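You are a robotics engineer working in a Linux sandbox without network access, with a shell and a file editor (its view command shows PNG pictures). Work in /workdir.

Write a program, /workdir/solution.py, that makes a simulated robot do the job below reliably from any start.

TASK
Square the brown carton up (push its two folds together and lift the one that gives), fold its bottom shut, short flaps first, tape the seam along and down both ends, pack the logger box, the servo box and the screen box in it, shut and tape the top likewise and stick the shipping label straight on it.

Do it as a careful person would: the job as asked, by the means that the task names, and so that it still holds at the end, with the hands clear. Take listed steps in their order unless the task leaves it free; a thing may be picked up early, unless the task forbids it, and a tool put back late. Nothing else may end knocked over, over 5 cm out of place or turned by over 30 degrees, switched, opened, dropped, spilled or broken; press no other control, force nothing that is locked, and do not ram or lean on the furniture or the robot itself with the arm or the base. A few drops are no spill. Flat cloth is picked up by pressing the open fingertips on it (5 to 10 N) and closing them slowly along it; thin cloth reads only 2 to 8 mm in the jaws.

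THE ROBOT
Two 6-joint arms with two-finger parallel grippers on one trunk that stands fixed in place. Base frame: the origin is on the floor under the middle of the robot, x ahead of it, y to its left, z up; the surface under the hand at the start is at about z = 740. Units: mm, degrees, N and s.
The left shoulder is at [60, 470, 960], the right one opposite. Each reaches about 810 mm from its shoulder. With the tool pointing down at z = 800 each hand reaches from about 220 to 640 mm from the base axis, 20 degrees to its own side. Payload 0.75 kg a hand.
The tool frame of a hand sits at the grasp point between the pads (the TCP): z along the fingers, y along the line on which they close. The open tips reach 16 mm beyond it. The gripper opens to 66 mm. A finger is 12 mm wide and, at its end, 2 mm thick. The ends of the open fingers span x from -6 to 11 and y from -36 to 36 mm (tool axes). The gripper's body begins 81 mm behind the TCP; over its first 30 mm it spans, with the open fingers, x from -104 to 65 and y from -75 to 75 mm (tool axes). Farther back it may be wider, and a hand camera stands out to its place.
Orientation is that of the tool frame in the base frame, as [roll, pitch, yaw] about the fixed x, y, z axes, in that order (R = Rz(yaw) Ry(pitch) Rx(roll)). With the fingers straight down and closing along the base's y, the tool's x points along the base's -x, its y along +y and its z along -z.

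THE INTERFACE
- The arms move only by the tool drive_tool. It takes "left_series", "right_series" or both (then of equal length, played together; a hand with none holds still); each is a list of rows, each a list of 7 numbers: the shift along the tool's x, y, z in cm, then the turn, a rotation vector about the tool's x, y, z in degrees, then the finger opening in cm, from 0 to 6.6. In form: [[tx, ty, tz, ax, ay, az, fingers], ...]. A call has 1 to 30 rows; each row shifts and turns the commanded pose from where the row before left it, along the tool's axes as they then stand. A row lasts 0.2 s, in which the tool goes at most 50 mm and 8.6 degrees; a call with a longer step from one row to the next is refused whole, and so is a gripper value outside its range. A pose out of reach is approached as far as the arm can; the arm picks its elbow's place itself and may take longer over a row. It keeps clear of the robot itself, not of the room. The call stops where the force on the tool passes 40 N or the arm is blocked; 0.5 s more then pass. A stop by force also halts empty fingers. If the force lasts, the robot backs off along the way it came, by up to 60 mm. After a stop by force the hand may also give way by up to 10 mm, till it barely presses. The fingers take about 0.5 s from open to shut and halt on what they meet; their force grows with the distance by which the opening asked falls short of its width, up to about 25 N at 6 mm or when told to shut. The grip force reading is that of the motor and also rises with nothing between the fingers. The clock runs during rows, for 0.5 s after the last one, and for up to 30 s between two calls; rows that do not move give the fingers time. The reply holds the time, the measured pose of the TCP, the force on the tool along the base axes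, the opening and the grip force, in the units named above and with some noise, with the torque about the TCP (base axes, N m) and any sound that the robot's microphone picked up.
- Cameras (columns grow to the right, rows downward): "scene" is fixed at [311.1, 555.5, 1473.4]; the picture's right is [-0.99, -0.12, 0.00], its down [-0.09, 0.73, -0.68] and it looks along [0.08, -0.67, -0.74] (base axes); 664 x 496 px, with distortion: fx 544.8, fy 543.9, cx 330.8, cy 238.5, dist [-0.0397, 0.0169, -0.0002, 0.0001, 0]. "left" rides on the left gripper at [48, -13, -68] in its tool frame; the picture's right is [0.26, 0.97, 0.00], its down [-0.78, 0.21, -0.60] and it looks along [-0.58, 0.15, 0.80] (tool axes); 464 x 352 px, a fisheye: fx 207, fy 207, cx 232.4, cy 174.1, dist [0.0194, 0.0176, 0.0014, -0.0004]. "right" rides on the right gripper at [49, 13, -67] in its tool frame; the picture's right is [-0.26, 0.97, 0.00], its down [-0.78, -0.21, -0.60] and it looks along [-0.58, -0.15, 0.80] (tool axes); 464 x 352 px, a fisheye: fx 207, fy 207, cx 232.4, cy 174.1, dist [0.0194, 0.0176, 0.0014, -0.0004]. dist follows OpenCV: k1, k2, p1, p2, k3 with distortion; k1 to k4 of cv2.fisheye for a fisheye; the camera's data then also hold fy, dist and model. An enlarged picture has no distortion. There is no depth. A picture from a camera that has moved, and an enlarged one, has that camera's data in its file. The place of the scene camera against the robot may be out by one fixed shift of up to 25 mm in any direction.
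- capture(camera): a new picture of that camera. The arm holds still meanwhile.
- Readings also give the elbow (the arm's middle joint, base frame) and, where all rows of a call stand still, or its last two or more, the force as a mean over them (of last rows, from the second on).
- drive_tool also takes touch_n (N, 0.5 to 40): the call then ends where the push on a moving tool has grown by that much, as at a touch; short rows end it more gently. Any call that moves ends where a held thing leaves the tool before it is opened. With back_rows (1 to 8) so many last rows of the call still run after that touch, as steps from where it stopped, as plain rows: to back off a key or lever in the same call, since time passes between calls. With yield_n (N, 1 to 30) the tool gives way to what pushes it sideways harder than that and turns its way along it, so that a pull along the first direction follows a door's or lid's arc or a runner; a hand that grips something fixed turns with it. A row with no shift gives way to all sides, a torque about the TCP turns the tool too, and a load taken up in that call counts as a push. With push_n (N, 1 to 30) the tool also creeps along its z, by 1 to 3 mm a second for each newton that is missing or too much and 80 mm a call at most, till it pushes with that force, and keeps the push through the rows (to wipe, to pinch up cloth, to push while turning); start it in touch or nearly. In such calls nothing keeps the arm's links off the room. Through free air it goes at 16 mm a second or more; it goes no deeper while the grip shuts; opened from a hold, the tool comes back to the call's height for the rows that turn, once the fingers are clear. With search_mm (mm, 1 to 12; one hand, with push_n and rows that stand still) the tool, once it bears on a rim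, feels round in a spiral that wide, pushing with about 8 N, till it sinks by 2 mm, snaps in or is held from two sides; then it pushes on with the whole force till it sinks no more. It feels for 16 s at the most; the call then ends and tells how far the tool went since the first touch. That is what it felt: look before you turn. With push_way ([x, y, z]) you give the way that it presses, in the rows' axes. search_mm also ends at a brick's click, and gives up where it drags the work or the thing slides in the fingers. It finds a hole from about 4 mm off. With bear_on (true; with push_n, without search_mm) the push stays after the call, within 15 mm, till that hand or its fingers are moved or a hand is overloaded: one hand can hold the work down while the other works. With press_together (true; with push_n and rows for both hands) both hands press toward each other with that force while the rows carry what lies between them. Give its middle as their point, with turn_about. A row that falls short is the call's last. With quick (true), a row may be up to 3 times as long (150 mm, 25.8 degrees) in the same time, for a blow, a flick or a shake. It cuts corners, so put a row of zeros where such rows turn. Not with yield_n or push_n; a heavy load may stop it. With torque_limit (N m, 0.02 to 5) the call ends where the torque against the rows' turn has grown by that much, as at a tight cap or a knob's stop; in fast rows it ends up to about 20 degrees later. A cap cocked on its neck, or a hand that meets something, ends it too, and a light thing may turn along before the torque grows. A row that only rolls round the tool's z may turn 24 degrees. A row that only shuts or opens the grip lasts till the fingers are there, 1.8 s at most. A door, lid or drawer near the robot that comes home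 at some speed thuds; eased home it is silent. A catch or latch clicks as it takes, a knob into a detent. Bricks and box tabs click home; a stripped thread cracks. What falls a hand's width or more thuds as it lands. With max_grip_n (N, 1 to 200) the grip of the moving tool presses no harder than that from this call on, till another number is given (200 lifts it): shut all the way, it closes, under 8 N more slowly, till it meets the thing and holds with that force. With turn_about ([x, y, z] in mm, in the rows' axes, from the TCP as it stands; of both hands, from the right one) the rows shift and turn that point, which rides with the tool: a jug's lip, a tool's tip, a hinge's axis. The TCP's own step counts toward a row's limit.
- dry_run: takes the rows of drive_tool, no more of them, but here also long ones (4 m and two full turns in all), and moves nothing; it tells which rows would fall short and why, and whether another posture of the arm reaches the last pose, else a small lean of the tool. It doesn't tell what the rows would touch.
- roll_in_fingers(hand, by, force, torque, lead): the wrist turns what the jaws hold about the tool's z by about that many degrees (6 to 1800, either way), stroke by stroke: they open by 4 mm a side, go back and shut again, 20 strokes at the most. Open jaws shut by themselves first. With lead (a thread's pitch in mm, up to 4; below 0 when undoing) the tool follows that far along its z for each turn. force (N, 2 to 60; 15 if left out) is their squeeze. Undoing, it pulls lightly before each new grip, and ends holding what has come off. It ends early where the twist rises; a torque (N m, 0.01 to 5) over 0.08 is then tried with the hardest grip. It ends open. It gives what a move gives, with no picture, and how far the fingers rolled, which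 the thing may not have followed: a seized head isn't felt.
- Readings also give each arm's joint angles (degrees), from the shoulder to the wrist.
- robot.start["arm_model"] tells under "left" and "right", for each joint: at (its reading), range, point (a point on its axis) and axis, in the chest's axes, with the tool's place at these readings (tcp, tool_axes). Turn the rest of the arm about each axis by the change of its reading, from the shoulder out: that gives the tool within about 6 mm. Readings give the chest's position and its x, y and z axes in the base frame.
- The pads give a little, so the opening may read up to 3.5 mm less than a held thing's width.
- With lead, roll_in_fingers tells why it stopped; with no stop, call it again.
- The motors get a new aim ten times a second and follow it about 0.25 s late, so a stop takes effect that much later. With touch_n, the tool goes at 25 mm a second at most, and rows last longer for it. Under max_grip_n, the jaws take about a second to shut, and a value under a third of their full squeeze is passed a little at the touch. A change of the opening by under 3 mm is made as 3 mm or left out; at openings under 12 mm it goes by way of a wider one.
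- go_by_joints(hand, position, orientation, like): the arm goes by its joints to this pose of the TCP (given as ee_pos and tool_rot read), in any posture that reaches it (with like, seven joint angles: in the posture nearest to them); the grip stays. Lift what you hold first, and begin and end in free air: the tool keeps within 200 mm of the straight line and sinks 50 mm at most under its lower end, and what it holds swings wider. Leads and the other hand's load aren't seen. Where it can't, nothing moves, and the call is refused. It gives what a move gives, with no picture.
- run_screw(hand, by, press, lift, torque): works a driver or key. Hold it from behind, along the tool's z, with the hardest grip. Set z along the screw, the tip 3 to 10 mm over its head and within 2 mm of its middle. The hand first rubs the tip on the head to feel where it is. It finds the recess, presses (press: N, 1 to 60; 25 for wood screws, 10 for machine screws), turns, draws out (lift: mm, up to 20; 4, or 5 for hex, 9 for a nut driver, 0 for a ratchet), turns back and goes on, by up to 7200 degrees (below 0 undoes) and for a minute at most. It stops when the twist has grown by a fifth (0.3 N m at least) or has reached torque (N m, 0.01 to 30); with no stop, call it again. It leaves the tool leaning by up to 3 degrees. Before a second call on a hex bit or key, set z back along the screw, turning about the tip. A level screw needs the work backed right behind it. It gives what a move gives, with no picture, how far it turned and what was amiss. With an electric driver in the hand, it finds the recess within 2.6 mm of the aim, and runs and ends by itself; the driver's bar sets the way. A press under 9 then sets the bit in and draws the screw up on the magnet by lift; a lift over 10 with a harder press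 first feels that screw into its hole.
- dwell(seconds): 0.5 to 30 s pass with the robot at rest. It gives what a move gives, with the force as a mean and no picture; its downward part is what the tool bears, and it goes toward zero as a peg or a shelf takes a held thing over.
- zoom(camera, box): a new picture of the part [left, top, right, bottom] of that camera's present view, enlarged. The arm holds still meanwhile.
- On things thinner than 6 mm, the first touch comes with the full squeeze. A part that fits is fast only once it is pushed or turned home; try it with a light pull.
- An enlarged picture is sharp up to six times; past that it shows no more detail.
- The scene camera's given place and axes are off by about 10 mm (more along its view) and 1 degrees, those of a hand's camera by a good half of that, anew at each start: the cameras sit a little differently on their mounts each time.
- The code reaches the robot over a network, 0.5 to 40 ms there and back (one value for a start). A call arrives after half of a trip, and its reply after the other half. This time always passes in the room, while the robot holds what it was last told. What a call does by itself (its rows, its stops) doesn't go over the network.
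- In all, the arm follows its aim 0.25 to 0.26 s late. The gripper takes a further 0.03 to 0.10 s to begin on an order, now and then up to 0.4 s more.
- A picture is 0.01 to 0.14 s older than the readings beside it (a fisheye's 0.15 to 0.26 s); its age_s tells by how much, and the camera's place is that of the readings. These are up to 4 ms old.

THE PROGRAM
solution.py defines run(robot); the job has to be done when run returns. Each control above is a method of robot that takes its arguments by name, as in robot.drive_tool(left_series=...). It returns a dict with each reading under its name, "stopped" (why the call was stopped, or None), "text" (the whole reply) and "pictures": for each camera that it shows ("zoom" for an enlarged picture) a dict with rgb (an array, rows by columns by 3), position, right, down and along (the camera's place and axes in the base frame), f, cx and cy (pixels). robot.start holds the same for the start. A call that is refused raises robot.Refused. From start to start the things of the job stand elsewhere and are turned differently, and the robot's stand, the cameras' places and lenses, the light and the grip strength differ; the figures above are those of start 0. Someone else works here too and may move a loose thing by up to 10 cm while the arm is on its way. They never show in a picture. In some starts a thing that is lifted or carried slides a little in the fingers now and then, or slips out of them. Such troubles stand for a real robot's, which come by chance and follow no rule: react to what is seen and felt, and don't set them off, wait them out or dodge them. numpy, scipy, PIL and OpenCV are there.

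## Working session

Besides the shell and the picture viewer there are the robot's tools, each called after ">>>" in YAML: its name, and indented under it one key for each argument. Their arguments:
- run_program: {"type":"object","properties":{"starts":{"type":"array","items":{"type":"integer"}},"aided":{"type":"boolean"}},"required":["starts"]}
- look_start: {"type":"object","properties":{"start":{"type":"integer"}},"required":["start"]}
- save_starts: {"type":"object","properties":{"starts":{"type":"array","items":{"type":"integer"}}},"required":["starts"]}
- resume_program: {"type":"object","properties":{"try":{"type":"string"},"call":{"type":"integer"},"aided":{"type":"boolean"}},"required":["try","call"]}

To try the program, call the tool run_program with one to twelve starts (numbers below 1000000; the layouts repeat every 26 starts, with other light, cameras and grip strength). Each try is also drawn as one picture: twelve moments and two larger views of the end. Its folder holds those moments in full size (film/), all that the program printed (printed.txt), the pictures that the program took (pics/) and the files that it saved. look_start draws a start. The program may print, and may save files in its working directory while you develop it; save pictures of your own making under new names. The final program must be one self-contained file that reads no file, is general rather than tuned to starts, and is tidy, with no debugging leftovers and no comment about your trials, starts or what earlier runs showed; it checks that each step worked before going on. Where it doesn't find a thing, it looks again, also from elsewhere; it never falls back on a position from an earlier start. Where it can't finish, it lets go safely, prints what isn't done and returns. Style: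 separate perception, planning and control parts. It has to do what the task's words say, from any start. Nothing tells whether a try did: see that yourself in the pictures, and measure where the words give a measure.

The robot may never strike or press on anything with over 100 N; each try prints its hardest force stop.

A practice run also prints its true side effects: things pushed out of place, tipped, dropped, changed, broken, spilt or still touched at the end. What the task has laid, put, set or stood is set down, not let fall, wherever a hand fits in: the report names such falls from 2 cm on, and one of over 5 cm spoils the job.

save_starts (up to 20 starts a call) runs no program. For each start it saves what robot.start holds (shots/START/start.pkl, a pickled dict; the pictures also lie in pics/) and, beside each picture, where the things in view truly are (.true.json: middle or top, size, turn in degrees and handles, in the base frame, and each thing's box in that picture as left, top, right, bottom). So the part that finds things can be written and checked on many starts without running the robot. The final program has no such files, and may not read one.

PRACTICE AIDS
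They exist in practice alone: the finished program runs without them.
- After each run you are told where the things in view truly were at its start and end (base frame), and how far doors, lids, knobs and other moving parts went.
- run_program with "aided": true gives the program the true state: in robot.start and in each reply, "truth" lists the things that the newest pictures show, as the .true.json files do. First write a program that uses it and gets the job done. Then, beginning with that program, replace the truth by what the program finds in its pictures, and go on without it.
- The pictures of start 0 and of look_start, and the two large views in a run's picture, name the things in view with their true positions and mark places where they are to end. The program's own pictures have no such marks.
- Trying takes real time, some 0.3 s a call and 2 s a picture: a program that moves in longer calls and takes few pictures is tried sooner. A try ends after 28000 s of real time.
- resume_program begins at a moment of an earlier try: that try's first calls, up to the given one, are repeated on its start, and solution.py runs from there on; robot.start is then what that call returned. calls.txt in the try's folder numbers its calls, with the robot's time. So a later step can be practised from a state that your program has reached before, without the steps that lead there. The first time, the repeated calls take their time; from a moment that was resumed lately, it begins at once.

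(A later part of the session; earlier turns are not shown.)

>>> run_program:
  starts: [106,109,110,114,116,118,119,121]
  aided: false

```text
start 106: the program ran to its end; ended at 1323 s after 912 calls; force stops 0; side effects: none; picture: runs/115_start106/film.png
truly, at the start (base frame, mm): logger box middle [562.0, 185.0, 760.0], turned 179.0 degrees; brown carton inside top [338.0, -112.0, 818.0], turned -84.0 degrees; servo box middle [381.0, 85.0, 757.0], turned -163.0 degrees; screen box middle [584.0, -85.0, 755.0], turned -15.0 degrees; shipping label middle [630.0, -346.0, 815.0], turned -84.0 degrees; brown carton front bottom flap middle [294.0, -116.0, 742.0], turned to 0.0 degrees (shut 90.0, open 0.0); brown carton left bottom flap middle [294.0, -81.0, 748.0], turned to 0.0 degrees (shut 90.0, open 0.0); brown carton back bottom flap middle [309.0, -265.0, 751.0], turned to 0.0 degrees (shut 90.0, open 0.0); brown carton left wall middle [374.0, -73.0, 748.0], turned to 2.0 degrees (shut 90.0, open 0.0); brown carton back wall middle [392.0, -257.0, 751.0], turned to 178.0 degrees (shut 90.0, open 0.0); brown carton left top flap middle [454.0, -65.0, 748.0], turned to 0.0 degrees (shut 90.0, open 0.0); brown carton front top flap middle [461.0, -99.0, 742.0], turned to 0.0 degrees (shut 90.0, open 0.0); brown carton back top flap middle [476.0, -248.0, 751.0], turned to 0.0 degrees (shut 90.0, open 0.0)
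truly, at the end (base frame, mm): brown carton middle [399.0, 34.0, 787.0], turned -13.0 degrees; shipping label middle [375.0, -74.0, 835.0], turned -103.0 degrees; red tape gun middle [436.0, -521.0, 769.0], turned -2.0 degrees; brown carton back wall middle [368.0, -116.0, 787.0], turned to 91.9 degrees (shut 90.0, open 0.0); yellow cloth middle [577.0, 342.0, 763.0], its own corners [[670.0, 352.0, 741.0], [631.0, 289.0, 741.0], [522.0, 301.0, 741.0], [547.0, 438.0, 750.0]], 22% lying open; brown carton back top flap middle [377.0, -79.0, 833.0], turned to 90.1 degrees (shut 90.0, open 0.0); brown carton right top flap middle [455.0, -59.0, 829.0], turned to 89.8 degrees (shut 90.0, open 0.0); brown carton left top flap middle [312.0, -23.0, 829.0], turned to 89.8 degrees (shut 90.0, open 0.0); brown carton back bottom flap middle [377.0, -79.0, 742.0], turned to 90.0 degrees (shut 90.0, open 0.0); label feeder middle [656.0, -343.0, 777.0], turned -84.0 degrees; brown carton front top flap middle [390.0, -3.0, 833.0], turned to 90.1 degrees (shut 90.0, open 0.0); brown carton right wall middle [492.0, -67.0, 787.0], turned to 88.1 degrees (shut 90.0, open 0.0); brown carton left wall middle [274.0, -15.0, 787.0], turned to 88.1 degrees (shut 90.0, open 0.0)
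truly, parts that move: brown carton front bottom flap turns from 90 (shut) to 0 (open) degrees: 0 at the start, 0 to 90.3 on the way, 90 at the end; brown carton left bottom flap turns from 90 (shut) to 0 (open) degrees: 0 at the start, 0 to 92.9 on the way, 89.7 at the end; brown carton back bottom flap turns from 90 (shut) to 0 (open) degrees: 0 at the start, -2 to 90.3 on the way, 90 at the end; brown carton left wall turns from 90 (shut) to 0 (open) degrees: 2 at the start, 2 to 135 on the way, 88.1 at the end; brown carton back wall turns from 90 (shut) to 0 (open) degrees: 178 at the start, 45 to 178 on the way, 91.9 at the end; brown carton left top flap turns from 90 (shut) to 0 (open) degrees: 0 at the start, 0 to 91.6 on the way, 89.8 at the end; brown carton front top flap turns from 90 (shut) to 0 (open) degrees: 0 at the start, -1 to 90.3 on the way, 90.1 at the end; brown carton back top flap turns from 90 (shut) to 0 (open) degrees: 0 at the start, -1.8 to 90.3 on the way, 90.1 at the end
ok retries 0 | 909 calls 1323s sim 1296s real

start 109: the program ran to its end; ended at 879 s after 665 calls; force stops 1, the hardest at 40 N; side effects: parcel gun is still touched; parcel back bottom is still touched; parcel front bottom is still touched; picture: runs/115_start109/film.png
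truly, at the start (base frame, mm): logger box middle [413.0, 154.0, 760.0], turned 134.0 degrees; brown carton inside top [354.0, -108.0, 818.0], turned -103.0 degrees; servo box middle [567.0, 37.0, 757.0], turned 65.0 degrees; screen box middle [604.0, -144.0, 755.0], turned 43.0 degrees; shipping label middle [562.0, -310.0, 815.0], turned -98.0 degrees; brown carton back top flap middle [440.0, -282.0, 751.0], turned to 0.0 degrees (shut 90.0, open 0.0); brown carton back wall middle [359.0, -263.0, 751.0], turned to 178.0 degrees (shut 90.0, open 0.0); label feeder middle [588.0, -313.0, 777.0], turned -98.0 degrees; brown carton front top flap middle [474.0, -136.0, 742.0], turned to 0.0 degrees (shut 90.0, open 0.0); brown carton left top flap middle [478.0, -101.0, 748.0], turned to 0.0 degrees (shut 90.0, open 0.0); brown carton back bottom flap middle [277.0, -244.0, 751.0], turned to 0.0 degrees (shut 90.0, open 0.0); red tape gun middle [451.0, -471.0, 769.0], turned -3.0 degrees; brown carton left wall middle [400.0, -83.0, 748.0], turned to 2.0 degrees (shut 90.0, open 0.0); brown carton front bottom flap middle [311.0, -98.0, 742.0], turned to 0.0 degrees (shut 90.0, open 0.0); brown carton left bottom flap middle [323.0, -65.0, 748.0], turned to 0.0 degrees (shut 90.0, open 0.0); carton leaflet middle [812.0, -78.0, 873.0], turned -88.0 degrees
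truly, at the end (base frame, mm): brown carton middle [366.0, 14.0, 861.0], turned 167.0 degrees; logger box middle [402.0, 428.0, 760.0], turned 83.0 degrees; brown carton inside top [349.0, -61.0, 901.0], turned 167.0 degrees; servo box middle [554.0, 517.0, 757.0], turned 96.0 degrees; screen box middle [604.0, -144.0, 755.0], turned 43.0 degrees; shipping label middle [562.0, -310.0, 815.0], turned -98.0 degrees; brown carton back bottom flap middle [340.0, -99.0, 908.0], turned to 88.8 degrees (shut 90.0, open 0.0); brown carton right bottom flap middle [277.0, -45.0, 903.0], turned to 90.0 degrees (shut 90.0, open 0.0); red tape gun middle [456.0, -538.0, 769.0], turned 21.0 degrees; brown carton back wall middle [332.0, -136.0, 861.0], turned to 90.2 degrees (shut 90.0, open 0.0); brown carton front bottom flap middle [357.0, -23.0, 907.0], turned to 90.3 degrees (shut 90.0, open 0.0); brown carton right wall middle [240.0, -37.0, 861.0], turned to 89.8 degrees (shut 90.0, open 0.0); brown carton left bottom flap middle [421.0, -77.0, 903.0], turned to 90.0 degrees (shut 90.0, open 0.0); brown carton back top flap middle [332.0, -134.0, 778.0], turned to 3.7 degrees (shut 90.0, open 0.0); brown carton right top flap middle [240.0, -36.0, 781.0], turned to 0.0 degrees (shut 90.0, open 0.0); brown carton left wall middle [458.0, -86.0, 861.0], turned to 89.8 degrees (shut 90.0, open 0.0)
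truly, parts that move: brown carton back top flap turns from 90 (shut) to 0 (open) degrees: 0 at the start, -2 to 3.9 on the way, 3.7 at the end; brown carton back wall turns from 90 (shut) to 0 (open) degrees: 178 at the start, 45 to 178 on the way, 90.2 at the end; brown carton front top flap turns from 90 (shut) to 0 (open) degrees: 0 at the start, -2.9 to 5.5 on the way, -0.1 at the end; brown carton left top flap turns from 90 (shut) to 0 (open) degrees: 0 at the start, 0 to 0 on the way, -0 at the end; brown carton back bottom flap turns from 90 (shut) to 0 (open) degrees: 0 at the start, -1.9 to 90.3 on the way, 88.8 at the end; brown carton left wall turns from 90 (shut) to 0 (open) degrees: 2 at the start, 2 to 135 on the way, 89.8 at the end; brown carton front bottom flap turns from 90 (shut) to 0 (open) degrees: 0 at the start, 0 to 90.3 on the way, 90.3 at the end; brown carton left bottom flap turns from 90 (shut) to 0 (open) degrees: 0 at the start, 0 to 94.4 on the way, 90 at the end
FAILED shutting and taping the bottom: the fingers miss the tape gun retries 4 | 665 calls 879s sim 798s real

start 110: the program ran to its end; ended at 1311 s after 905 calls; force stops 0; side effects: none; picture: runs/115_start110/film.png
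truly, at the start (base frame, mm): logger box middle [458.0, 80.0, 760.0], turned -72.0 degrees; brown carton inside top [337.0, -92.0, 818.0], turned -101.0 degrees; servo box middle [581.0, -155.0, 757.0], turned -5.0 degrees; screen box middle [552.0, -281.0, 755.0], turned -129.0 degrees; shipping label middle [580.0, -430.0, 815.0], turned -90.0 degrees; brown carton back wall middle [347.0, -247.0, 751.0], turned to 178.0 degrees (shut 90.0, open 0.0); brown carton right top flap middle [419.0, -297.0, 744.0], turned to -0.0 degrees (shut 90.0, open 0.0); brown carton back top flap middle [430.0, -263.0, 751.0], turned to 0.0 degrees (shut 90.0, open 0.0); brown carton back bottom flap middle [265.0, -231.0, 751.0], turned to 0.0 degrees (shut 90.0, open 0.0); brown carton left bottom flap middle [304.0, -50.0, 748.0], turned to 0.0 degrees (shut 90.0, open 0.0); brown carton front bottom flap middle [294.0, -84.0, 742.0], turned to 0.0 degrees (shut 90.0, open 0.0); brown carton left wall middle [383.0, -65.0, 748.0], turned to 2.0 degrees (shut 90.0, open 0.0); brown carton front top flap middle [458.0, -116.0, 742.0], turned to 0.0 degrees (shut 90.0, open 0.0); brown carton left top flap middle [461.0, -81.0, 748.0], turned to 0.0 degrees (shut 90.0, open 0.0); label feeder middle [606.0, -430.0, 777.0], turned -90.0 degrees; red tape gun middle [385.0, -601.0, 769.0], turned 3.0 degrees
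truly, at the end (base frame, mm): brown carton middle [398.0, 43.0, 787.0], turned -13.0 degrees; shipping label middle [376.0, -66.0, 835.0], turned -103.0 degrees; red tape gun middle [395.0, -602.0, 769.0], turned 4.0 degrees; brown carton back wall middle [371.0, -108.0, 787.0], turned to 92.6 degrees (shut 90.0, open 0.0); brown carton back top flap middle [379.0, -71.0, 833.0], turned to 90.2 degrees (shut 90.0, open 0.0); label feeder middle [606.0, -430.0, 777.0], turned -90.0 degrees; yellow cloth middle [577.0, 242.0, 763.0], its own corners [[670.0, 252.0, 741.0], [631.0, 189.0, 741.0], [522.0, 201.0, 741.0], [547.0, 338.0, 750.0]], 22% lying open; brown carton right top flap middle [456.0, -50.0, 829.0], turned to 89.9 degrees (shut 90.0, open 0.0); brown carton left top flap middle [313.0, -15.0, 829.0], turned to 89.9 degrees (shut 90.0, open 0.0); brown carton front top flap middle [390.0, 6.0, 833.0], turned to 90.2 degrees (shut 90.0, open 0.0); brown carton left wall middle [275.0, -8.0, 787.0], turned to 87.4 degrees (shut 90.0, open 0.0); brown carton right wall middle [494.0, -57.0, 787.0], turned to 87.4 degrees (shut 90.0, open 0.0)
truly, parts that move: brown carton back wall turns from 90 (shut) to 0 (open) degrees: 178 at the start, 45 to 178 on the way, 92.6 at the end; brown carton right top flap turns from 90 (shut) to 0 (open) degrees: -0 at the start, -0 to 93.2 on the way, 89.9 at the end; brown carton back top flap turns from 90 (shut) to 0 (open) degrees: 0 at the start, -1.8 to 90.3 on the way, 90.2 at the end; brown carton back bottom flap turns from 90 (shut) to 0 (open) degrees: 0 at the start, -1.2 to 90.3 on the way, 90 at the end; brown carton left bottom flap turns from 90 (shut) to 0 (open) degrees: 0 at the start, 0 to 95 on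 the way, 89.7 at the end; brown carton front bottom flap turns from 90 (shut) to 0 (open) degrees: 0 at the start, 0 to 90.3 on the way, 90 at the end; brown carton left wall turns from 90 (shut) to 0 (open) degrees: 2 at the start, 2 to 135 on the way, 87.4 at the end; brown carton front top flap turns from 90 (shut) to 0 (open) degrees: 0 at the start, -2.2 to 90.3 on the way, 90.2 at the end
ok retries 1 | 903 calls 1311s sim 1320s real

start 114: the program ran to its end; ended at 1524 s after 1094 calls; force stops 0; side effects: wiper was pushed out of place; picture: runs/115_start114/film.png
truly, at the start (base frame, mm): brown carton middle [343.0, -50.0, 742.0], turned -76.0 degrees; logger box middle [610.0, 100.0, 760.0], turned 110.0 degrees; brown carton inside top [304.0, -60.0, 818.0], turned -76.0 degrees; servo box middle [591.0, -210.0, 757.0], turned -102.0 degrees; screen box middle [599.0, -87.0, 755.0], turned 175.0 degrees; shipping label middle [621.0, -350.0, 815.0], turned -83.0 degrees; brown carton back wall middle [379.0, -195.0, 751.0], turned to 178.0 degrees (shut 90.0, open 0.0); brown carton back bottom flap middle [298.0, -216.0, 751.0], turned to 0.0 degrees (shut 90.0, open 0.0); brown carton back top flap middle [460.0, -175.0, 751.0], turned to 0.0 degrees (shut 90.0, open 0.0); brown carton left wall middle [334.0, -16.0, 748.0], turned to 2.0 degrees (shut 90.0, open 0.0); brown carton left bottom flap middle [256.0, -35.0, 748.0], turned to 0.0 degrees (shut 90.0, open 0.0); brown carton front bottom flap middle [261.0, -70.0, 742.0], turned to 0.0 degrees (shut 90.0, open 0.0); brown carton left top flap middle [412.0, 3.0, 748.0], turned to 0.0 degrees (shut 90.0, open 0.0); brown carton front top flap middle [424.0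, -30.0, 742.0], turned to 0.0 degrees (shut 90.0, open 0.0); red tape gun middle [454.0, -506.0, 769.0], turned 3.0 degrees; label feeder middle [647.0, -347.0, 777.0], turned -83.0 degrees
truly, at the end (base frame, mm): brown carton middle [247.0, -1.0, 787.0], turned 90.0 degrees; logger box middle [501.0, 524.0, 800.0], turned 90.0 degrees; brown carton inside top [324.0, -1.0, 748.0], turned 90.0 degrees; servo box middle [591.0, -210.0, 757.0], turned -102.0 degrees; screen box middle [599.0, -87.0, 755.0], turned 175.0 degrees; shipping label middle [621.0, -350.0, 815.0], turned -83.0 degrees; yellow cloth middle [565.0, 403.0, 758.0], its own corners [[668.0, 373.0, 741.0], [637.0, 319.0, 741.0], [491.0, 402.0, 749.0], [534.0, 447.0, 741.0]], 20% lying open; red tape gun middle [461.0, -507.0, 769.0], turned 3.0 degrees; brown carton left top flap middle [324.0, -109.0, 867.0], turned to 0.1 degrees (shut 90.0, open 0.0); brown carton left wall middle [324.0, -109.0, 787.0], turned to 87.5 degrees (shut 90.0, open 0.0); brown carton left bottom flap middle [323.0, -71.0, 746.0], turned to 89.9 degrees (shut 90.0, open 0.0); label feeder middle [647.0, -347.0, 777.0], turned -83.0 degrees; brown carton front top flap middle [248.0, -1.0, 871.0], turned to 1.1 degrees (shut 90.0, open 0.0); brown carton right top flap middle [323.0, 114.0, 867.0], turned to -0.0 degrees (shut 90.0, open 0.0); brown carton back top flap middle [400.0, 6.0, 871.0], turned to 0.1 degrees (shut 90.0, open 0.0); brown carton right wall middle [323.0, 114.0, 787.0], turned to 87.5 degrees (shut 90.0, open 0.0)
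truly, parts that move: brown carton back wall turns from 90 (shut) to 0 (open) degrees: 178 at the start, 45 to 178 on the way, 92.5 at the end; brown carton back bottom flap turns from 90 (shut) to 0 (open) degrees: 0 at the start, -1.7 to 90.3 on the way, 90.1 at the end; brown carton back top flap turns from 90 (shut) to 0 (open) degrees: 0 at the start, -2 to 4.6 on the way, 0.1 at the end; brown carton left wall turns from 90 (shut) to 0 (open) degrees: 2 at the start, 2 to 135 on the way, 87.5 at the end; brown carton left bottom flap turns from 90 (shut) to 0 (open) degrees: 0 at the start, 0 to 93.3 on the way, 89.9 at the end; brown carton front bottom flap turns from 90 (shut) to 0 (open) degrees: 0 at the start, 0 to 90.3 on the way, 90.2 at the end; brown carton left top flap turns from 90 (shut) to 0 (open) degrees: 0 at the start, 0 to 0.1 on the way, 0.1 at the end; brown carton front top flap turns from 90 (shut) to 0 (open) degrees: 0 at the start, -3.1 to 7.4 on the way, 1.1 at the end
FAILED packing the logger box: the logger box does not go into the carton retries 4 | 1094 calls 1524s sim 1318s real

start 116: the program ran to its end; ended at 1295 s after 909 calls; force stops 0; side effects: none; picture: runs/115_start116/film.png
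truly, at the start (base frame, mm): brown carton middle [371.0, -86.0, 742.0], turned -109.0 degrees; logger box middle [338.0, 125.0, 760.0], turned -104.0 degrees; brown carton inside top [334.0, -73.0, 818.0], turned -109.0 degrees; servo box middle [603.0, 108.0, 757.0], turned -154.0 degrees; screen box middle [590.0, -15.0, 755.0], turned -20.0 degrees; shipping label middle [566.0, -303.0, 815.0], turned -71.0 degrees; brown carton back wall middle [323.0, -228.0, 751.0], turned to 178.0 degrees (shut 90.0, open 0.0); brown carton back top flap middle [402.0, -255.0, 751.0], turned to 0.0 degrees (shut 90.0, open 0.0); brown carton back bottom flap middle [243.0, -201.0, 751.0], turned to 0.0 degrees (shut 90.0, open 0.0); brown carton front top flap middle [450.0, -113.0, 742.0], turned to 0.0 degrees (shut 90.0, open 0.0); brown carton left wall middle [382.0, -53.0, 748.0], turned to 2.0 degrees (shut 90.0, open 0.0); brown carton left top flap middle [458.0, -79.0, 748.0], turned to 0.0 degrees (shut 90.0, open 0.0); brown carton front bottom flap middle [292.0, -59.0, 742.0], turned to 0.0 degrees (shut 90.0, open 0.0); brown carton left bottom flap middle [307.0, -27.0, 748.0], turned to 0.0 degrees (shut 90.0, open 0.0); label feeder middle [590.0, -295.0, 777.0], turned -71.0 degrees; red tape gun middle [493.0, -520.0, 769.0], turned 9.0 degrees
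truly, at the end (base frame, mm): brown carton middle [399.0, 38.0, 787.0], turned -13.0 degrees; shipping label middle [375.0, -69.0, 835.0], turned -103.0 degrees; red tape gun middle [498.0, -522.0, 769.0], turned 8.0 degrees; brown carton back wall middle [371.0, -113.0, 787.0], turned to 92.6 degrees (shut 90.0, open 0.0); yellow cloth middle [577.0, 342.0, 763.0], its own corners [[670.0, 352.0, 741.0], [631.0, 289.0, 741.0], [522.0, 301.0, 741.0], [547.0, 438.0, 750.0]], 22% lying open; brown carton back top flap middle [379.0, -76.0, 833.0], turned to 90.1 degrees (shut 90.0, open 0.0); label feeder middle [590.0, -295.0, 777.0], turned -71.0 degrees; brown carton right top flap middle [456.0, -56.0, 829.0], turned to 89.8 degrees (shut 90.0, open 0.0); brown carton left top flap middle [313.0, -20.0, 829.0], turned to 89.8 degrees (shut 90.0, open 0.0); brown carton back bottom flap middle [379.0, -76.0, 742.0], turned to 90.0 degrees (shut 90.0, open 0.0); brown carton front top flap middle [390.0, 1.0, 833.0], turned to 90.1 degrees (shut 90.0, open 0.0); brown carton right wall middle [494.0, -63.0, 787.0], turned to 87.4 degrees (shut 90.0, open 0.0); brown carton left wall middle [276.0, -13.0, 787.0], turned to 87.4 degrees (shut 90.0, open 0.0)
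truly, parts that move: brown carton back wall turns from 90 (shut) to 0 (open) degrees: 178 at the start, 45 to 178 on the way, 92.6 at the end; brown carton back top flap turns from 90 (shut) to 0 (open) degrees: 0 at the start, -1.9 to 90.3 on the way, 90.1 at the end; brown carton back bottom flap turns from 90 (shut) to 0 (open) degrees: 0 at the start, -2 to 90.3 on the way, 90 at the end; brown carton front top flap turns from 90 (shut) to 0 (open) degrees: 0 at the start, -2.8 to 90.3 on the way, 90.1 at the end; brown carton left wall turns from 90 (shut) to 0 (open) degrees: 2 at the start, 2 to 135 on the way, 87.4 at the end; brown carton left top flap turns from 90 (shut) to 0 (open) degrees: 0 at the start, 0 to 93.5 on the way, 89.8 at the end; brown carton front bottom flap turns from 90 (shut) to 0 (open) degrees: 0 at the start, 0 to 90.3 on the way, 90 at the end; brown carton left bottom flap turns from 90 (shut) to 0 (open) degrees: 0 at the start, 0 to 95.3 on the way, 89.7 at the end
ok retries 0 | 905 calls 1295s sim 1279s real

start 118: the program ran to its end; ended at 1373 s after 975 calls; force stops 1, the hardest at 48 N; side effects: none; picture: runs/115_start118/film.png
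truly, at the start (base frame, mm): brown carton middle [310.0, -8.0, 742.0], turned -83.0 degrees; logger box middle [601.0, -40.0, 760.0], turned 56.0 degrees; brown carton inside top [270.0, -12.0, 818.0], turned -83.0 degrees; servo box middle [397.0, 181.0, 757.0], turned -157.0 degrees; screen box middle [576.0, -185.0, 755.0], turned 62.0 degrees; shipping label middle [590.0, -322.0, 815.0], turned -97.0 degrees; brown carton left top flap middle [385.0, 36.0, 748.0], turned to 0.0 degrees (shut 90.0, open 0.0); brown carton left wall middle [306.0, 27.0, 748.0], turned to 2.0 degrees (shut 90.0, open 0.0); brown carton front top flap middle [393.0, 2.0, 742.0], turned to 0.0 degrees (shut 90.0, open 0.0); brown carton left bottom flap middle [226.0, 18.0, 748.0], turned to 0.0 degrees (shut 90.0, open 0.0); brown carton back wall middle [327.0, -157.0, 751.0], turned to 178.0 degrees (shut 90.0, open 0.0); brown carton back bottom flap middle [243.0, -166.0, 751.0], turned to 0.0 degrees (shut 90.0, open 0.0); brown carton front bottom flap middle [226.0, -17.0, 742.0], turned to 0.0 degrees (shut 90.0, open 0.0); brown carton back top flap middle [410.0, -147.0, 751.0], turned to 0.0 degrees (shut 90.0, open 0.0); yellow cloth middle [577.0, 342.0, 763.0], its own corners [[670.0, 352.0, 741.0], [631.0, 289.0, 741.0], [522.0, 301.0, 741.0], [547.0, 438.0, 750.0]], 22% lying open
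truly, at the end (base frame, mm): brown carton middle [394.0, 42.0, 787.0], turned -13.0 degrees; shipping label middle [370.0, -66.0, 835.0], turned -104.0 degrees; red tape gun middle [426.0, -530.0, 769.0], turned 2.0 degrees; brown carton back wall middle [364.0, -109.0, 787.0], turned to 92.4 degrees (shut 90.0, open 0.0); yellow cloth middle [577.0, 342.0, 763.0], its own corners [[670.0, 352.0, 741.0], [631.0, 289.0, 741.0], [522.0, 301.0, 741.0], [547.0, 438.0, 750.0]], 22% lying open; brown carton back top flap middle [373.0, -72.0, 833.0], turned to 90.2 degrees (shut 90.0, open 0.0); label feeder middle [616.0, -325.0, 777.0], turned -97.0 degrees; brown carton right top flap middle [451.0, -52.0, 829.0], turned to 89.9 degrees (shut 90.0, open 0.0); brown carton left top flap middle [308.0, -15.0, 829.0], turned to 89.9 degrees (shut 90.0, open 0.0); brown carton back bottom flap middle [373.0, -72.0, 742.0], turned to 90.0 degrees (shut 90.0, open 0.0); brown carton front top flap middle [385.0, 5.0, 833.0], turned to 90.2 degrees (shut 90.0, open 0.0); brown carton right wall middle [488.0, -59.0, 787.0], turned to 87.6 degrees (shut 90.0, open 0.0); brown carton left wall middle [270.0, -7.0, 787.0], turned to 87.6 degrees (shut 90.0, open 0.0)
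truly, parts that move: brown carton left top flap turns from 90 (shut) to 0 (open) degrees: 0 at the start, 0 to 93 on the way, 89.9 at the end; brown carton left wall turns from 90 (shut) to 0 (open) degrees: 2 at the start, 2 to 135 on the way, 87.6 at the end; brown carton front top flap turns from 90 (shut) to 0 (open) degrees: 0 at the start, -3.5 to 90.3 on the way, 90.2 at the end; brown carton left bottom flap turns from 90 (shut) to 0 (open) degrees: 0 at the start, 0 to 96 on the way, 89.7 at the end; brown carton back wall turns from 90 (shut) to 0 (open) degrees: 178 at the start, 45 to 178 on the way, 92.4 at the end; brown carton back bottom flap turns from 90 (shut) to 0 (open) degrees: 0 at the start, -1.6 to 90.3 on the way, 90 at the end; brown carton front bottom flap turns from 90 (shut) to 0 (open) degrees: 0 at the start, 0 to 90.3 on the way, 90 at the end; brown carton back top flap turns from 90 (shut) to 0 (open) degrees: 0 at the start, -1.9 to 90.3 on the way, 90.2 at the end
ok retries 1 | 973 calls 1373s sim 1336s real

start 119: the program ran to its end; ended at 1117 s after 745 calls; force stops 0; side effects: none; picture: runs/115_start119/film.png
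truly, at the start (base frame, mm): brown carton middle [415.0, -55.0, 742.0], turned -90.0 degrees; logger box middle [383.0, 202.0, 760.0], turned 121.0 degrees; brown carton inside top [375.0, -55.0, 818.0], turned -90.0 degrees; servo box middle [609.0, 54.0, 757.0], turned 152.0 degrees; screen box middle [606.0, -82.0, 755.0], turned 96.0 degrees; shipping label middle [630.0, -280.0, 815.0], turned -90.0 degrees; brown carton back bottom flap middle [331.0, -205.0, 751.0], turned to 0.0 degrees (shut 90.0, open 0.0); brown carton back wall middle [415.0, -205.0, 751.0], turned to 178.0 degrees (shut 90.0, open 0.0); brown carton front bottom flap middle [331.0, -55.0, 742.0], turned to 0.0 degrees (shut 90.0, open 0.0); brown carton left bottom flap middle [335.0, -20.0, 748.0], turned to 0.0 degrees (shut 90.0, open 0.0); brown carton left wall middle [415.0, -20.0, 748.0], turned to 2.0 degrees (shut 90.0, open 0.0); brown carton back top flap middle [499.0, -205.0, 751.0], turned to 0.0 degrees (shut 90.0, open 0.0); brown carton front top flap middle [499.0, -55.0, 742.0], turned to 0.0 degrees (shut 90.0, open 0.0); brown carton left top flap middle [495.0, -20.0, 748.0], turned to 0.0 degrees (shut 90.0, open 0.0); red tape gun middle [449.0, -446.0, 769.0], turned 10.0 degrees; label feeder middle [656.0, -280.0, 777.0], turned -90.0 degrees
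truly, at the end (base frame, mm): brown carton middle [251.0, 0.0, 787.0], turned 90.0 degrees; logger box middle [335.0, -32.0, 767.0], turned 90.0 degrees; servo box middle [353.0, 29.0, 763.0], turned -90.0 degrees; screen box middle [543.0, -265.0, 755.0], turned 38.0 degrees; shipping label middle [630.0, -280.0, 815.0], turned -90.0 degrees; brown carton right top flap middle [328.0, 113.0, 867.0], turned to 0.1 degrees (shut 90.0, open 0.0); brown carton left top flap middle [328.0, -110.0, 867.0], turned to 0.4 degrees (shut 90.0, open 0.0); brown carton front top flap middle [252.0, 0.0, 871.0], turned to 1.4 degrees (shut 90.0, open 0.0); brown carton right wall middle [328.0, 113.0, 787.0], turned to 88.9 degrees (shut 90.0, open 0.0); brown carton left wall middle [328.0, -111.0, 787.0], turned to 88.9 degrees (shut 90.0, open 0.0); brown carton back top flap middle [405.0, 3.0, 871.0], turned to 0.2 degrees (shut 90.0, open 0.0); brown carton right bottom flap middle [328.0, 75.0, 746.0], turned to 89.8 degrees (shut 90.0, open 0.0); brown carton left bottom flap middle [328.0, -72.0, 746.0], turned to 89.8 degrees (shut 90.0, open 0.0); brown carton back wall middle [405.0, 3.0, 787.0], turned to 91.1 degrees (shut 90.0, open 0.0); brown carton front bottom flap middle [289.0, 0.0, 742.0], turned to 90.1 degrees (shut 90.0, open 0.0); red tape gun middle [458.0, -446.0, 769.0], turned 10.0 degrees
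truly, parts that move: brown carton back bottom flap turns from 90 (shut) to 0 (open) degrees: 0 at the start, -2 to 90.3 on the way, 90.1 at the end; brown carton back wall turns from 90 (shut) to 0 (open) degrees: 178 at the start, 45 to 178 on the way, 91.1 at the end; brown carton front bottom flap turns from 90 (shut) to 0 (open) degrees: 0 at the start, 0 to 90.3 on the way, 90.1 at the end; brown carton left bottom flap turns from 90 (shut) to 0 (open) degrees: 0 at the start, 0 to 93.2 on the way, 89.8 at the end; brown carton left wall turns from 90 (shut) to 0 (open) degrees: 2 at the start, 2 to 135 on the way, 88.9 at the end; brown carton back top flap turns from 90 (shut) to 0 (open) degrees: 0 at the start, -2.1 to 2.8 on the way, 0.2 at the end; brown carton front top flap turns from 90 (shut) to 0 (open) degrees: 0 at the start, -1.2 to 6.2 on the way, 1.4 at the end; brown carton left top flap turns from 90 (shut) to 0 (open) degrees: 0 at the start, 0 to 0.4 on the way, 0.4 at the end
FAILED packing the screen box: the screen box does not go into the carton retries 4 | 744 calls 1117s sim 1075s real

start 121: the program ran to its end; ended at 1301 s after 894 calls; force stops 0; side effects: none; picture: runs/115_start121/film.png
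truly, at the start (base frame, mm): brown carton middle [381.0, -8.0, 742.0], turned -92.0 degrees; logger box middle [356.0, 210.0, 760.0], turned 100.0 degrees; brown carton inside top [342.0, -6.0, 818.0], turned -92.0 degrees; servo box middle [581.0, 150.0, 757.0], turned -161.0 degrees; screen box middle [608.0, -150.0, 755.0], turned 102.0 degrees; shipping label middle [630.0, -280.0, 815.0], turned -90.0 degrees; brown carton back wall middle [375.0, -157.0, 751.0], turned to 178.0 degrees (shut 90.0, open 0.0); brown carton back top flap middle [458.0, -161.0, 751.0], turned to 0.0 degrees (shut 90.0, open 0.0); brown carton back bottom flap middle [291.0, -154.0, 751.0], turned to 0.0 degrees (shut 90.0, open 0.0); brown carton front top flap middle [465.0, -11.0, 742.0], turned to 0.0 degrees (shut 90.0, open 0.0); brown carton front bottom flap middle [297.0, -4.0, 742.0], turned to 0.0 degrees (shut 90.0, open 0.0); brown carton left wall middle [383.0, 27.0, 748.0], turned to 2.0 degrees (shut 90.0, open 0.0); brown carton left top flap middle [463.0, 24.0, 748.0], turned to 0.0 degrees (shut 90.0, open 0.0); brown carton left bottom flap middle [303.0, 31.0, 748.0], turned to 0.0 degrees (shut 90.0, open 0.0); red tape gun middle [449.0, -446.0, 769.0], turned 10.0 degrees; label feeder middle [656.0, -280.0, 777.0], turned -90.0 degrees
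truly, at the end (base frame, mm): brown carton middle [394.0, 41.0, 787.0], turned -13.0 degrees; shipping label middle [370.0, -67.0, 835.0], turned -103.0 degrees; red tape gun middle [458.0, -447.0, 769.0], turned 10.0 degrees; brown carton back wall middle [365.0, -110.0, 787.0], turned to 91.7 degrees (shut 90.0, open 0.0); brown carton back top flap middle [373.0, -73.0, 833.0], turned to 90.1 degrees (shut 90.0, open 0.0); yellow cloth middle [627.0, 392.0, 763.0], its own corners [[720.0, 402.0, 741.0], [681.0, 339.0, 741.0], [572.0, 351.0, 741.0], [597.0, 488.0, 750.0]], 22% lying open; brown carton right top flap middle [451.0, -51.0, 829.0], turned to 89.8 degrees (shut 90.0, open 0.0); brown carton left top flap middle [308.0, -17.0, 829.0], turned to 89.8 degrees (shut 90.0, open 0.0); brown carton back bottom flap middle [373.0, -73.0, 742.0], turned to 90.0 degrees (shut 90.0, open 0.0); brown carton front top flap middle [386.0, 4.0, 833.0], turned to 90.1 degrees (shut 90.0, open 0.0); label feeder middle [656.0, -280.0, 777.0], turned -90.0 degrees; brown carton left wall middle [270.0, -10.0, 787.0], turned to 88.3 degrees (shut 90.0, open 0.0); brown carton right wall middle [489.0, -59.0, 787.0], turned to 88.3 degrees (shut 90.0, open 0.0)
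truly, parts that move: brown carton back wall turns from 90 (shut) to 0 (open) degrees: 178 at the start, 45 to 178 on the way, 91.7 at the end; brown carton back top flap turns from 90 (shut) to 0 (open) degrees: 0 at the start, -1.8 to 90.3 on the way, 90.1 at the end; brown carton back bottom flap turns from 90 (shut) to 0 (open) degrees: 0 at the start, -1.8 to 90.3 on the way, 90 at the end; brown carton front top flap turns from 90 (shut) to 0 (open) degrees: 0 at the start, -6.4 to 90.3 on the way, 90.1 at the end; brown carton front bottom flap turns from 90 (shut) to 0 (open) degrees: 0 at the start, 0 to 90.3 on the way, 90 at the end; brown carton left wall turns from 90 (shut) to 0 (open) degrees: 2 at the start, 2 to 135 on the way, 88.3 at the end; brown carton left top flap turns from 90 (shut) to 0 (open) degrees: 0 at the start, -0.2 to 92.8 on the way, 89.8 at the end; brown carton left bottom flap turns from 90 (shut) to 0 (open) degrees: 0 at the start, 0 to 92 on the way, 89.7 at the end
ok retries 0 | 891 calls 1301s sim 1267s real
```

```bash
cd /workdir; tmp/L 109 'gun grasp' 62 170 | grep -v '^\[[0-9]*\] missing'
```

```text
[387] gun grasp 14 0
[392]   see tape gun [521.8 -482.3 134.1] share 0.48 
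[398] gripped | R [565 -496 766] e[2 5 1 0 -0 -1] F[12 0 0] g9
[398] 13.80
[398] RETRY the fingers miss the tape gun
[417]   see carton [355.7 -52.1 -101.5 86.9 89.9 90 90 90.1] share 0.82 
[417] overlaid 860.50 [355.7 -61.7 -101.5 86.9 69.9 90 50 50.1]
[423]   see carton [353.4 -61.7 -102.9 87.7 52.8 90 49 46.8] share 0.76 
[432]   see carton [353.2 -61 -102.8 87.8 52.2 90 50.5 46.8] share 0.79 
[439] pinned | L [313 -18 920] e[1 -0 0 -1 -0 0] F[6 -4 14] g0 | R [415 -148 1011] e[-0 -0 -0 0 -0 0] F[-0 -1 -2] g36
[451] both | L [313 -18 920] e[1 0 -0 -1 -0 1] F[2 0 14] g0 | R [432 -79 924] e[1 -0 -0 0 0 -0] F[-0 -2 14] g35
[457] left only | L [295 -97 949] e[2 1 0 0 1 1] F[-3 4 19] g66 | R [412 -167 1053] e[1 -1 -0 -0 -0 0] F[-0 -1 -2] g36
[461]   see carton [354.7 -58.2 -103.4 87.8 89.8 90 90 90] share 0.92 
[461] gun grasp 14 0
[466]   see tape gun [520.8 -493.3 137.4] share 0.47 
[469] gun grasp 14 0
[472]   see tape gun [521.3 -492.9 137.7] share 0.51 
[479] gripped | R [565 -503 766] e[1 6 1 0 -0 -0] F[8 0 -1] g9
[479] 13.60
[479] RETRY the fingers miss the tape gun
[498]   see carton [354.7 -58.2 -103.4 87.8 89.8 90 90 90] share 0.92 
[498] overlaid 860.50 [354.7 -67.8 -101.9 87.8 65 90 50 90]
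[504]   see carton [352.1 -68.6 -103.1 87.7 51.9 90 52.4 90.1] share 0.79 
[513]   see carton [351.7 -67.9 -102.9 87.9 51.7 90 52 90.1] share 0.90 
[522] pinned | L [312 -26 920] e[1 -1 0 -1 -0 1] F[4 -2 15] g0 | R [415 -154 1012] e[1 1 1 0 -0 0] F[2 3 -0] g35
[534] both | L [312 -26 920] e[2 -1 0 -1 0 1] F[2 1 15] g0 | R [430 -87 924] e[0 -1 0 0 -0 -0] F[-10 -13 8] g36
[541] left only | L [294 -106 950] e[3 -1 1 -0 1 1] F[-5 6 24] g65 | R [410 -174 1052] e[1 -1 -2 -0 -0 -0] F[5 3 2] g35
[545]   see carton [353.1 -68.7 -103.3 87.8 89.7 90 90 90] share 0.92 
[545] gun grasp 14 0
[550]   see tape gun [521.3 -492.9 137.7] share 0.44 
[553] gun grasp 14 0
[556]   see tape gun [520.9 -503.2 144.3] share 0.49 
[561] gripped | R [567 -509 766] e[2 5 1 -0 -0 -0] F[3 2 0] g8
[561] 15.50
[561] RETRY the fingers miss the tape gun
[580]   see carton [353.1 -68.7 -103.3 87.8 89.7 90 90 90] share 0.92 
[580] overlaid 860.50 [353.1 -73.5 -103.3 87.8 59.7 90 54.8 90]
[586]   see carton [350.9 -75.7 -103.2 88 51.7 90 49.6 90.1] share 0.75 
[598] clamped | L [373 16 888] e[1 -1 1 -0 -0 0] F[10 3 -5] g40 | R [329 -168 888] e[0 0 1 0 0 -0] F[2 -5 -1] g40
[599] up | L [368 37 918] e[-2 -1 -0 0 0 -0] F[-0 10 -1] g40 | R [331 -149 917] e[1 -1 -1 -0 0 -0] F[-1 -10 0] g40
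[611]   see carton [348.9 -56.1 -102.6 89.9 50.9 90 50.9 90.2] share 0.75 
[620]   see carton [348.8 -55.8 -102.4 90 51 90 50.9 90.2] share 0.91 
[626] pinned | L [308 -14 920] e[1 -1 0 -1 -0 1] F[1 1 15] g0 | R [411 -142 1012] e[-1 -0 1 -0 -0 0] F[-2 -2 -2] g36
[638] both | L [308 -14 920] e[1 -1 0 -1 -0 1] F[1 2 14] g0 | R [428 -73 924] e[1 -1 0 0 -0 -0] F[-2 -4 9] g36
[644] left only | L [290 -94 950] e[0 -1 1 -0 1 1] F[-1 1 22] g65 | R [408 -160 1053] e[1 0 -1 -0 0 0] F[-4 -4 -4] g36
[648]   see carton [348.8 -59 -102.5 89.8 90 90 90 90] share 0.96 
[648] gun grasp 14 0
[653]   see tape gun [520.9 -503.2 144.3] share 0.42 
[657] gun grasp 14 0
[660]   see tape gun [524.2 -513.9 153.3] share 0.46 
[665] gripped | R [570 -512 765] e[0 5 -0 0 0 -0] F[7 0 -0] g10
[665] 12.10
[665] RETRY the fingers miss the tape gun
[665] FAILED shutting and taping the bottom: the fingers miss the tape gun
```

```bash
cd /workdir && tmp/L 114 'making room' 50 150; echo; tmp/L 119 'making room' 36 150; tmp/L 119 'packing the screen' 12 150
```

```text
[66] ===== making room
[66] left []
[66] slide True 25.00
[66] grips [-122.7 0 12.9] [0.7 0 -0.7] [271.5 0 20] [0.9 0 -0.3]
[75]   see carton [343.6 -52.2 -75.7 2.3] share 0.89 
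[79] beside | L [311 72 752] e[-0 -0 -1 0 0 -0] F[1 -0 -3] g0 | R [412 -321 760] e[-0 -0 0 -0 -0 0] F[-4 -0 -2] g0
[81] clamped | L [311 65 752] e[-2 -1 -0 0 0 -0] F[-2 4 1] g0 | R [410 -312 760] e[-0 3 0 0 -0 1] F[6 -4 -2] g0
[82] carried | L [321 200 762] e[-3 -3 1 -0 0 -0] F[-5 6 4] g0 | R [321 -189 768] e[-3 3 -0 0 -0 0] F[-2 -4 -3] g0
[92]   see carton [327 78 -90.5 2.5] share 0.90 
[92] stage logger box left [520 520 760] room 22.15 tilt 21.48 4
[97]   see logger box [613.1 98 19.5] share 0.97 
[104] at box | L [569 86 775] e[-3 1 -5 0 0 -0] F[2 -2 -3] g66
[105] gap 55.90 10.00
[115] put | L [476 515 775] e[-1 -1 -5 0 0 0] F[3 -0 4] g54
[119]   see logger box [530.8 509.2 -7.3] share 0.46 
[142]   see logger box [495.2 517 96.4] share 0.97 
[142] stage logger box left [490 520 760] room 59.01 tilt 0.00 2
[146]   see logger box [495.6 516.5 96.1] share 1.00 
[148] at box | L [496 516 821] e[0 -0 -0 0 0 0] F[3 0 -1] g64
[149] gap 39.40 9.60
[154]   see logger box [495.9 517 96.3] share 1.00 
[154] stage logger box left [490 520 760] room 59.01 tilt 0.00 2
[158]   see logger box [496 516.5 96.4] share 1.00 
[161] at box | L [496 517 821] e[-0 1 0 0 -0 0] F[4 -0 -3] g64
[162] gap 39.40 9.70
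[167]   see logger box [495.7 517.5 96.7] share 0.98 
[167] stage logger box left [490 520 760] room 59.01 tilt 0.00 2
[171]   see logger box [496 516.6 96] share 1.00 
[178] at box | L [495 517 821] e[-1 0 -0 -0 0 0] F[1 -1 -3] g64
[179] gap 39.40 9.40
[184]   see logger box [495.7 517.8 95.7] share 0.98 
[184] stage logger box left [490 520 760] room 59.01 tilt 0.00 2
[188]   see logger box [494.8 518.2 95.8] share 0.95 
[194] at box | L [495 518 821] e[1 -0 -0 0 -0 -0] F[2 0 -2] g64
[195] gap 39.40 9.50
[200]   see logger box [496.2 517.8 96.1] share 0.98 
[200] stage logger box left [490 520 760] room 59.01 tilt 0.00 2
[204]   see logger box [494.6 518.5 95.8] share 0.96 
[211] at box | L [494 519 820] e[-1 0 -1 -0 0 -0] F[3 0 -2] g64
[212] gap 39.40 9.70
[217]   see logger box [496 517.5 95.4] share 0.98 
[217] stage logger box left [490 520 760] room 59.01 tilt 0.00 2
[221]   see logger box [494.4 518.2 95.3] share 0.94 
[225] at box | L [494 519 822] e[-0 1 1 -0 0 0] F[-4 -1 -1] g64
[226] gap 39.40 9.70
[231]   see logger box [495.5 517.8 95.6] share 1.00 
[231] stage logger box left [490 520 760] room 59.01 tilt 0.00 2
[235]   see logger box [494.2 518.3 95.1] share 0.97 
[240] at box | L [495 518 821] e[1 -1 -0 -0 0 0] F[0 0 -2] g64
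[241] gap 39.40 9.70

[66] ===== making room
[66] stage logger box left [400 430 760] room 48.26 tilt 0.00 2
[69]   see logger box [381.5 202.9 31] share 0.76 
[76] at box | L [382 202 781] e[0 -1 0 -0 0 0] F[0 -1 -2] g66
[77] gap 54.40 9.90
[83] put | L [400 431 782] e[-0 1 1 -0 0 -0] F[-4 -1 -3] g54
[87]   see logger box [399.9 431.3 -7.1] share 0.98 
[87] left []
[87] slide True 25.00
[87] grips [-122.7 0 12.9] [0.7 0 -0.7] [267.5 0 20] [-0.9 0 0.3]
[96]   see carton [414.4 -55.7 -89.9 2.3] share 1.00 
[104] beside | L [414 72 753] e[-0 -1 0 -0 0 -0] F[2 -1 -1] g0 | R [415 -330 760] e[0 -1 0 0 0 0] F[-5 -0 -1] g0
[106] clamped | L [416 69 753] e[2 2 0 -0 0 0] F[0 8 0] g0 | R [418 -327 760] e[3 -4 -0 0 0 -1] F[5 -7 -2] g0
[107] carried | L [318 195 764] e[-6 -8 3 -1 0 -1] F[-2 2 -2] g0 | R [320 -178 772] e[-4 9 4 0 -1 1] F[-0 1 -2] g0
[122]   see carton [324 80 -90 2.5] share 0.23 
[122] overlaid 746.00 [404 -70.4 -83.8 2.5]
[129]   see carton [399.6 -66.4 -83.2 2.5] share 0.99 
[129] left []
[129] slide False 22.00
[134]   see carton [397.8 -65.6 -82.7 2.5] share 1.00 
[137] dragged | R [378 -76 767] e[2 3 4 0 -0 0] F[-3 -14 12] g51
[144]   see carton [371.3 -1.2 -82.6 2.5] share 0.96 
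[144] left []
[144] slide True 25.00
[144] grips [-122.7 0 12.9] [0.7 0 -0.7] [271.5 0 20] [0.9 0 -0.3]
[153]   see carton [370.1 -0.1 -82 2.4] share 0.92 
[159] beside | L [353 127 753] e[1 -0 0 -0 -0 0] F[-0 0 -2] g0 | R [406 -276 759] e[-3 -1 -1 -0 0 0] F[-3 -0 -4] g0
[161] clamped | L [352 120 753] e[-1 -2 0 -0 0 -0] F[-2 8 -1] g0 | R [407 -266 761] e[-1 3 1 -0 -0 1] F[8 -4 -2] g0
[162] carried | L [320 199 760] e[-4 -3 -0 -0 0 -1] F[0 2 -4] g0 | R [321 -190 768] e[-3 1 0 -0 0 0] F[-2 -6 -3] g0
[171]   see carton [326.6 78.1 -90 2.6] share 0.98 
[171] stage screen box right [550 -170 755] room 21.45 tilt 24.25 2
[176]   see screen box [604.7 -81.8 96] share 1.00 
[178] at box | R [605 -104 769] e[0 0 -1 -0 -0 -0] F[5 2 -2] g66
[179] gap 53.20 9.30
[187] put | R [532 -180 771] e[1 2 1 0 -0 0] F[5 3 -1] g49
[191]   see screen box [551.9 -166.5 33.2] share 1.00 
[666] ===== packing the screen box
[671]   see screen box [551.2 -167.5 33.2] share 0.00 
[673]   in carton [0 0 0] 0.00
[673]   see screen box [551.2 -167.5 33.2] share 0.00 
[676] left ['screen box']
[676] left ['screen box']
[676] left ['screen box']
[676] RETRY the screen box does not go into the carton
[694]   see carton [328.3 1.3 0 91.1 0.9 0.4 -0.4 -0.2] share 0.92 
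[694] overlaid 787.30 [328.3 1.3 0 91.1 0.9 0.4 2.4 9.8]
[700]   see carton [328.4 1.8 0.1 91.1 1.2 -0.1 -0.3 0.3] share 0.89 
[700] left ['screen box']
```

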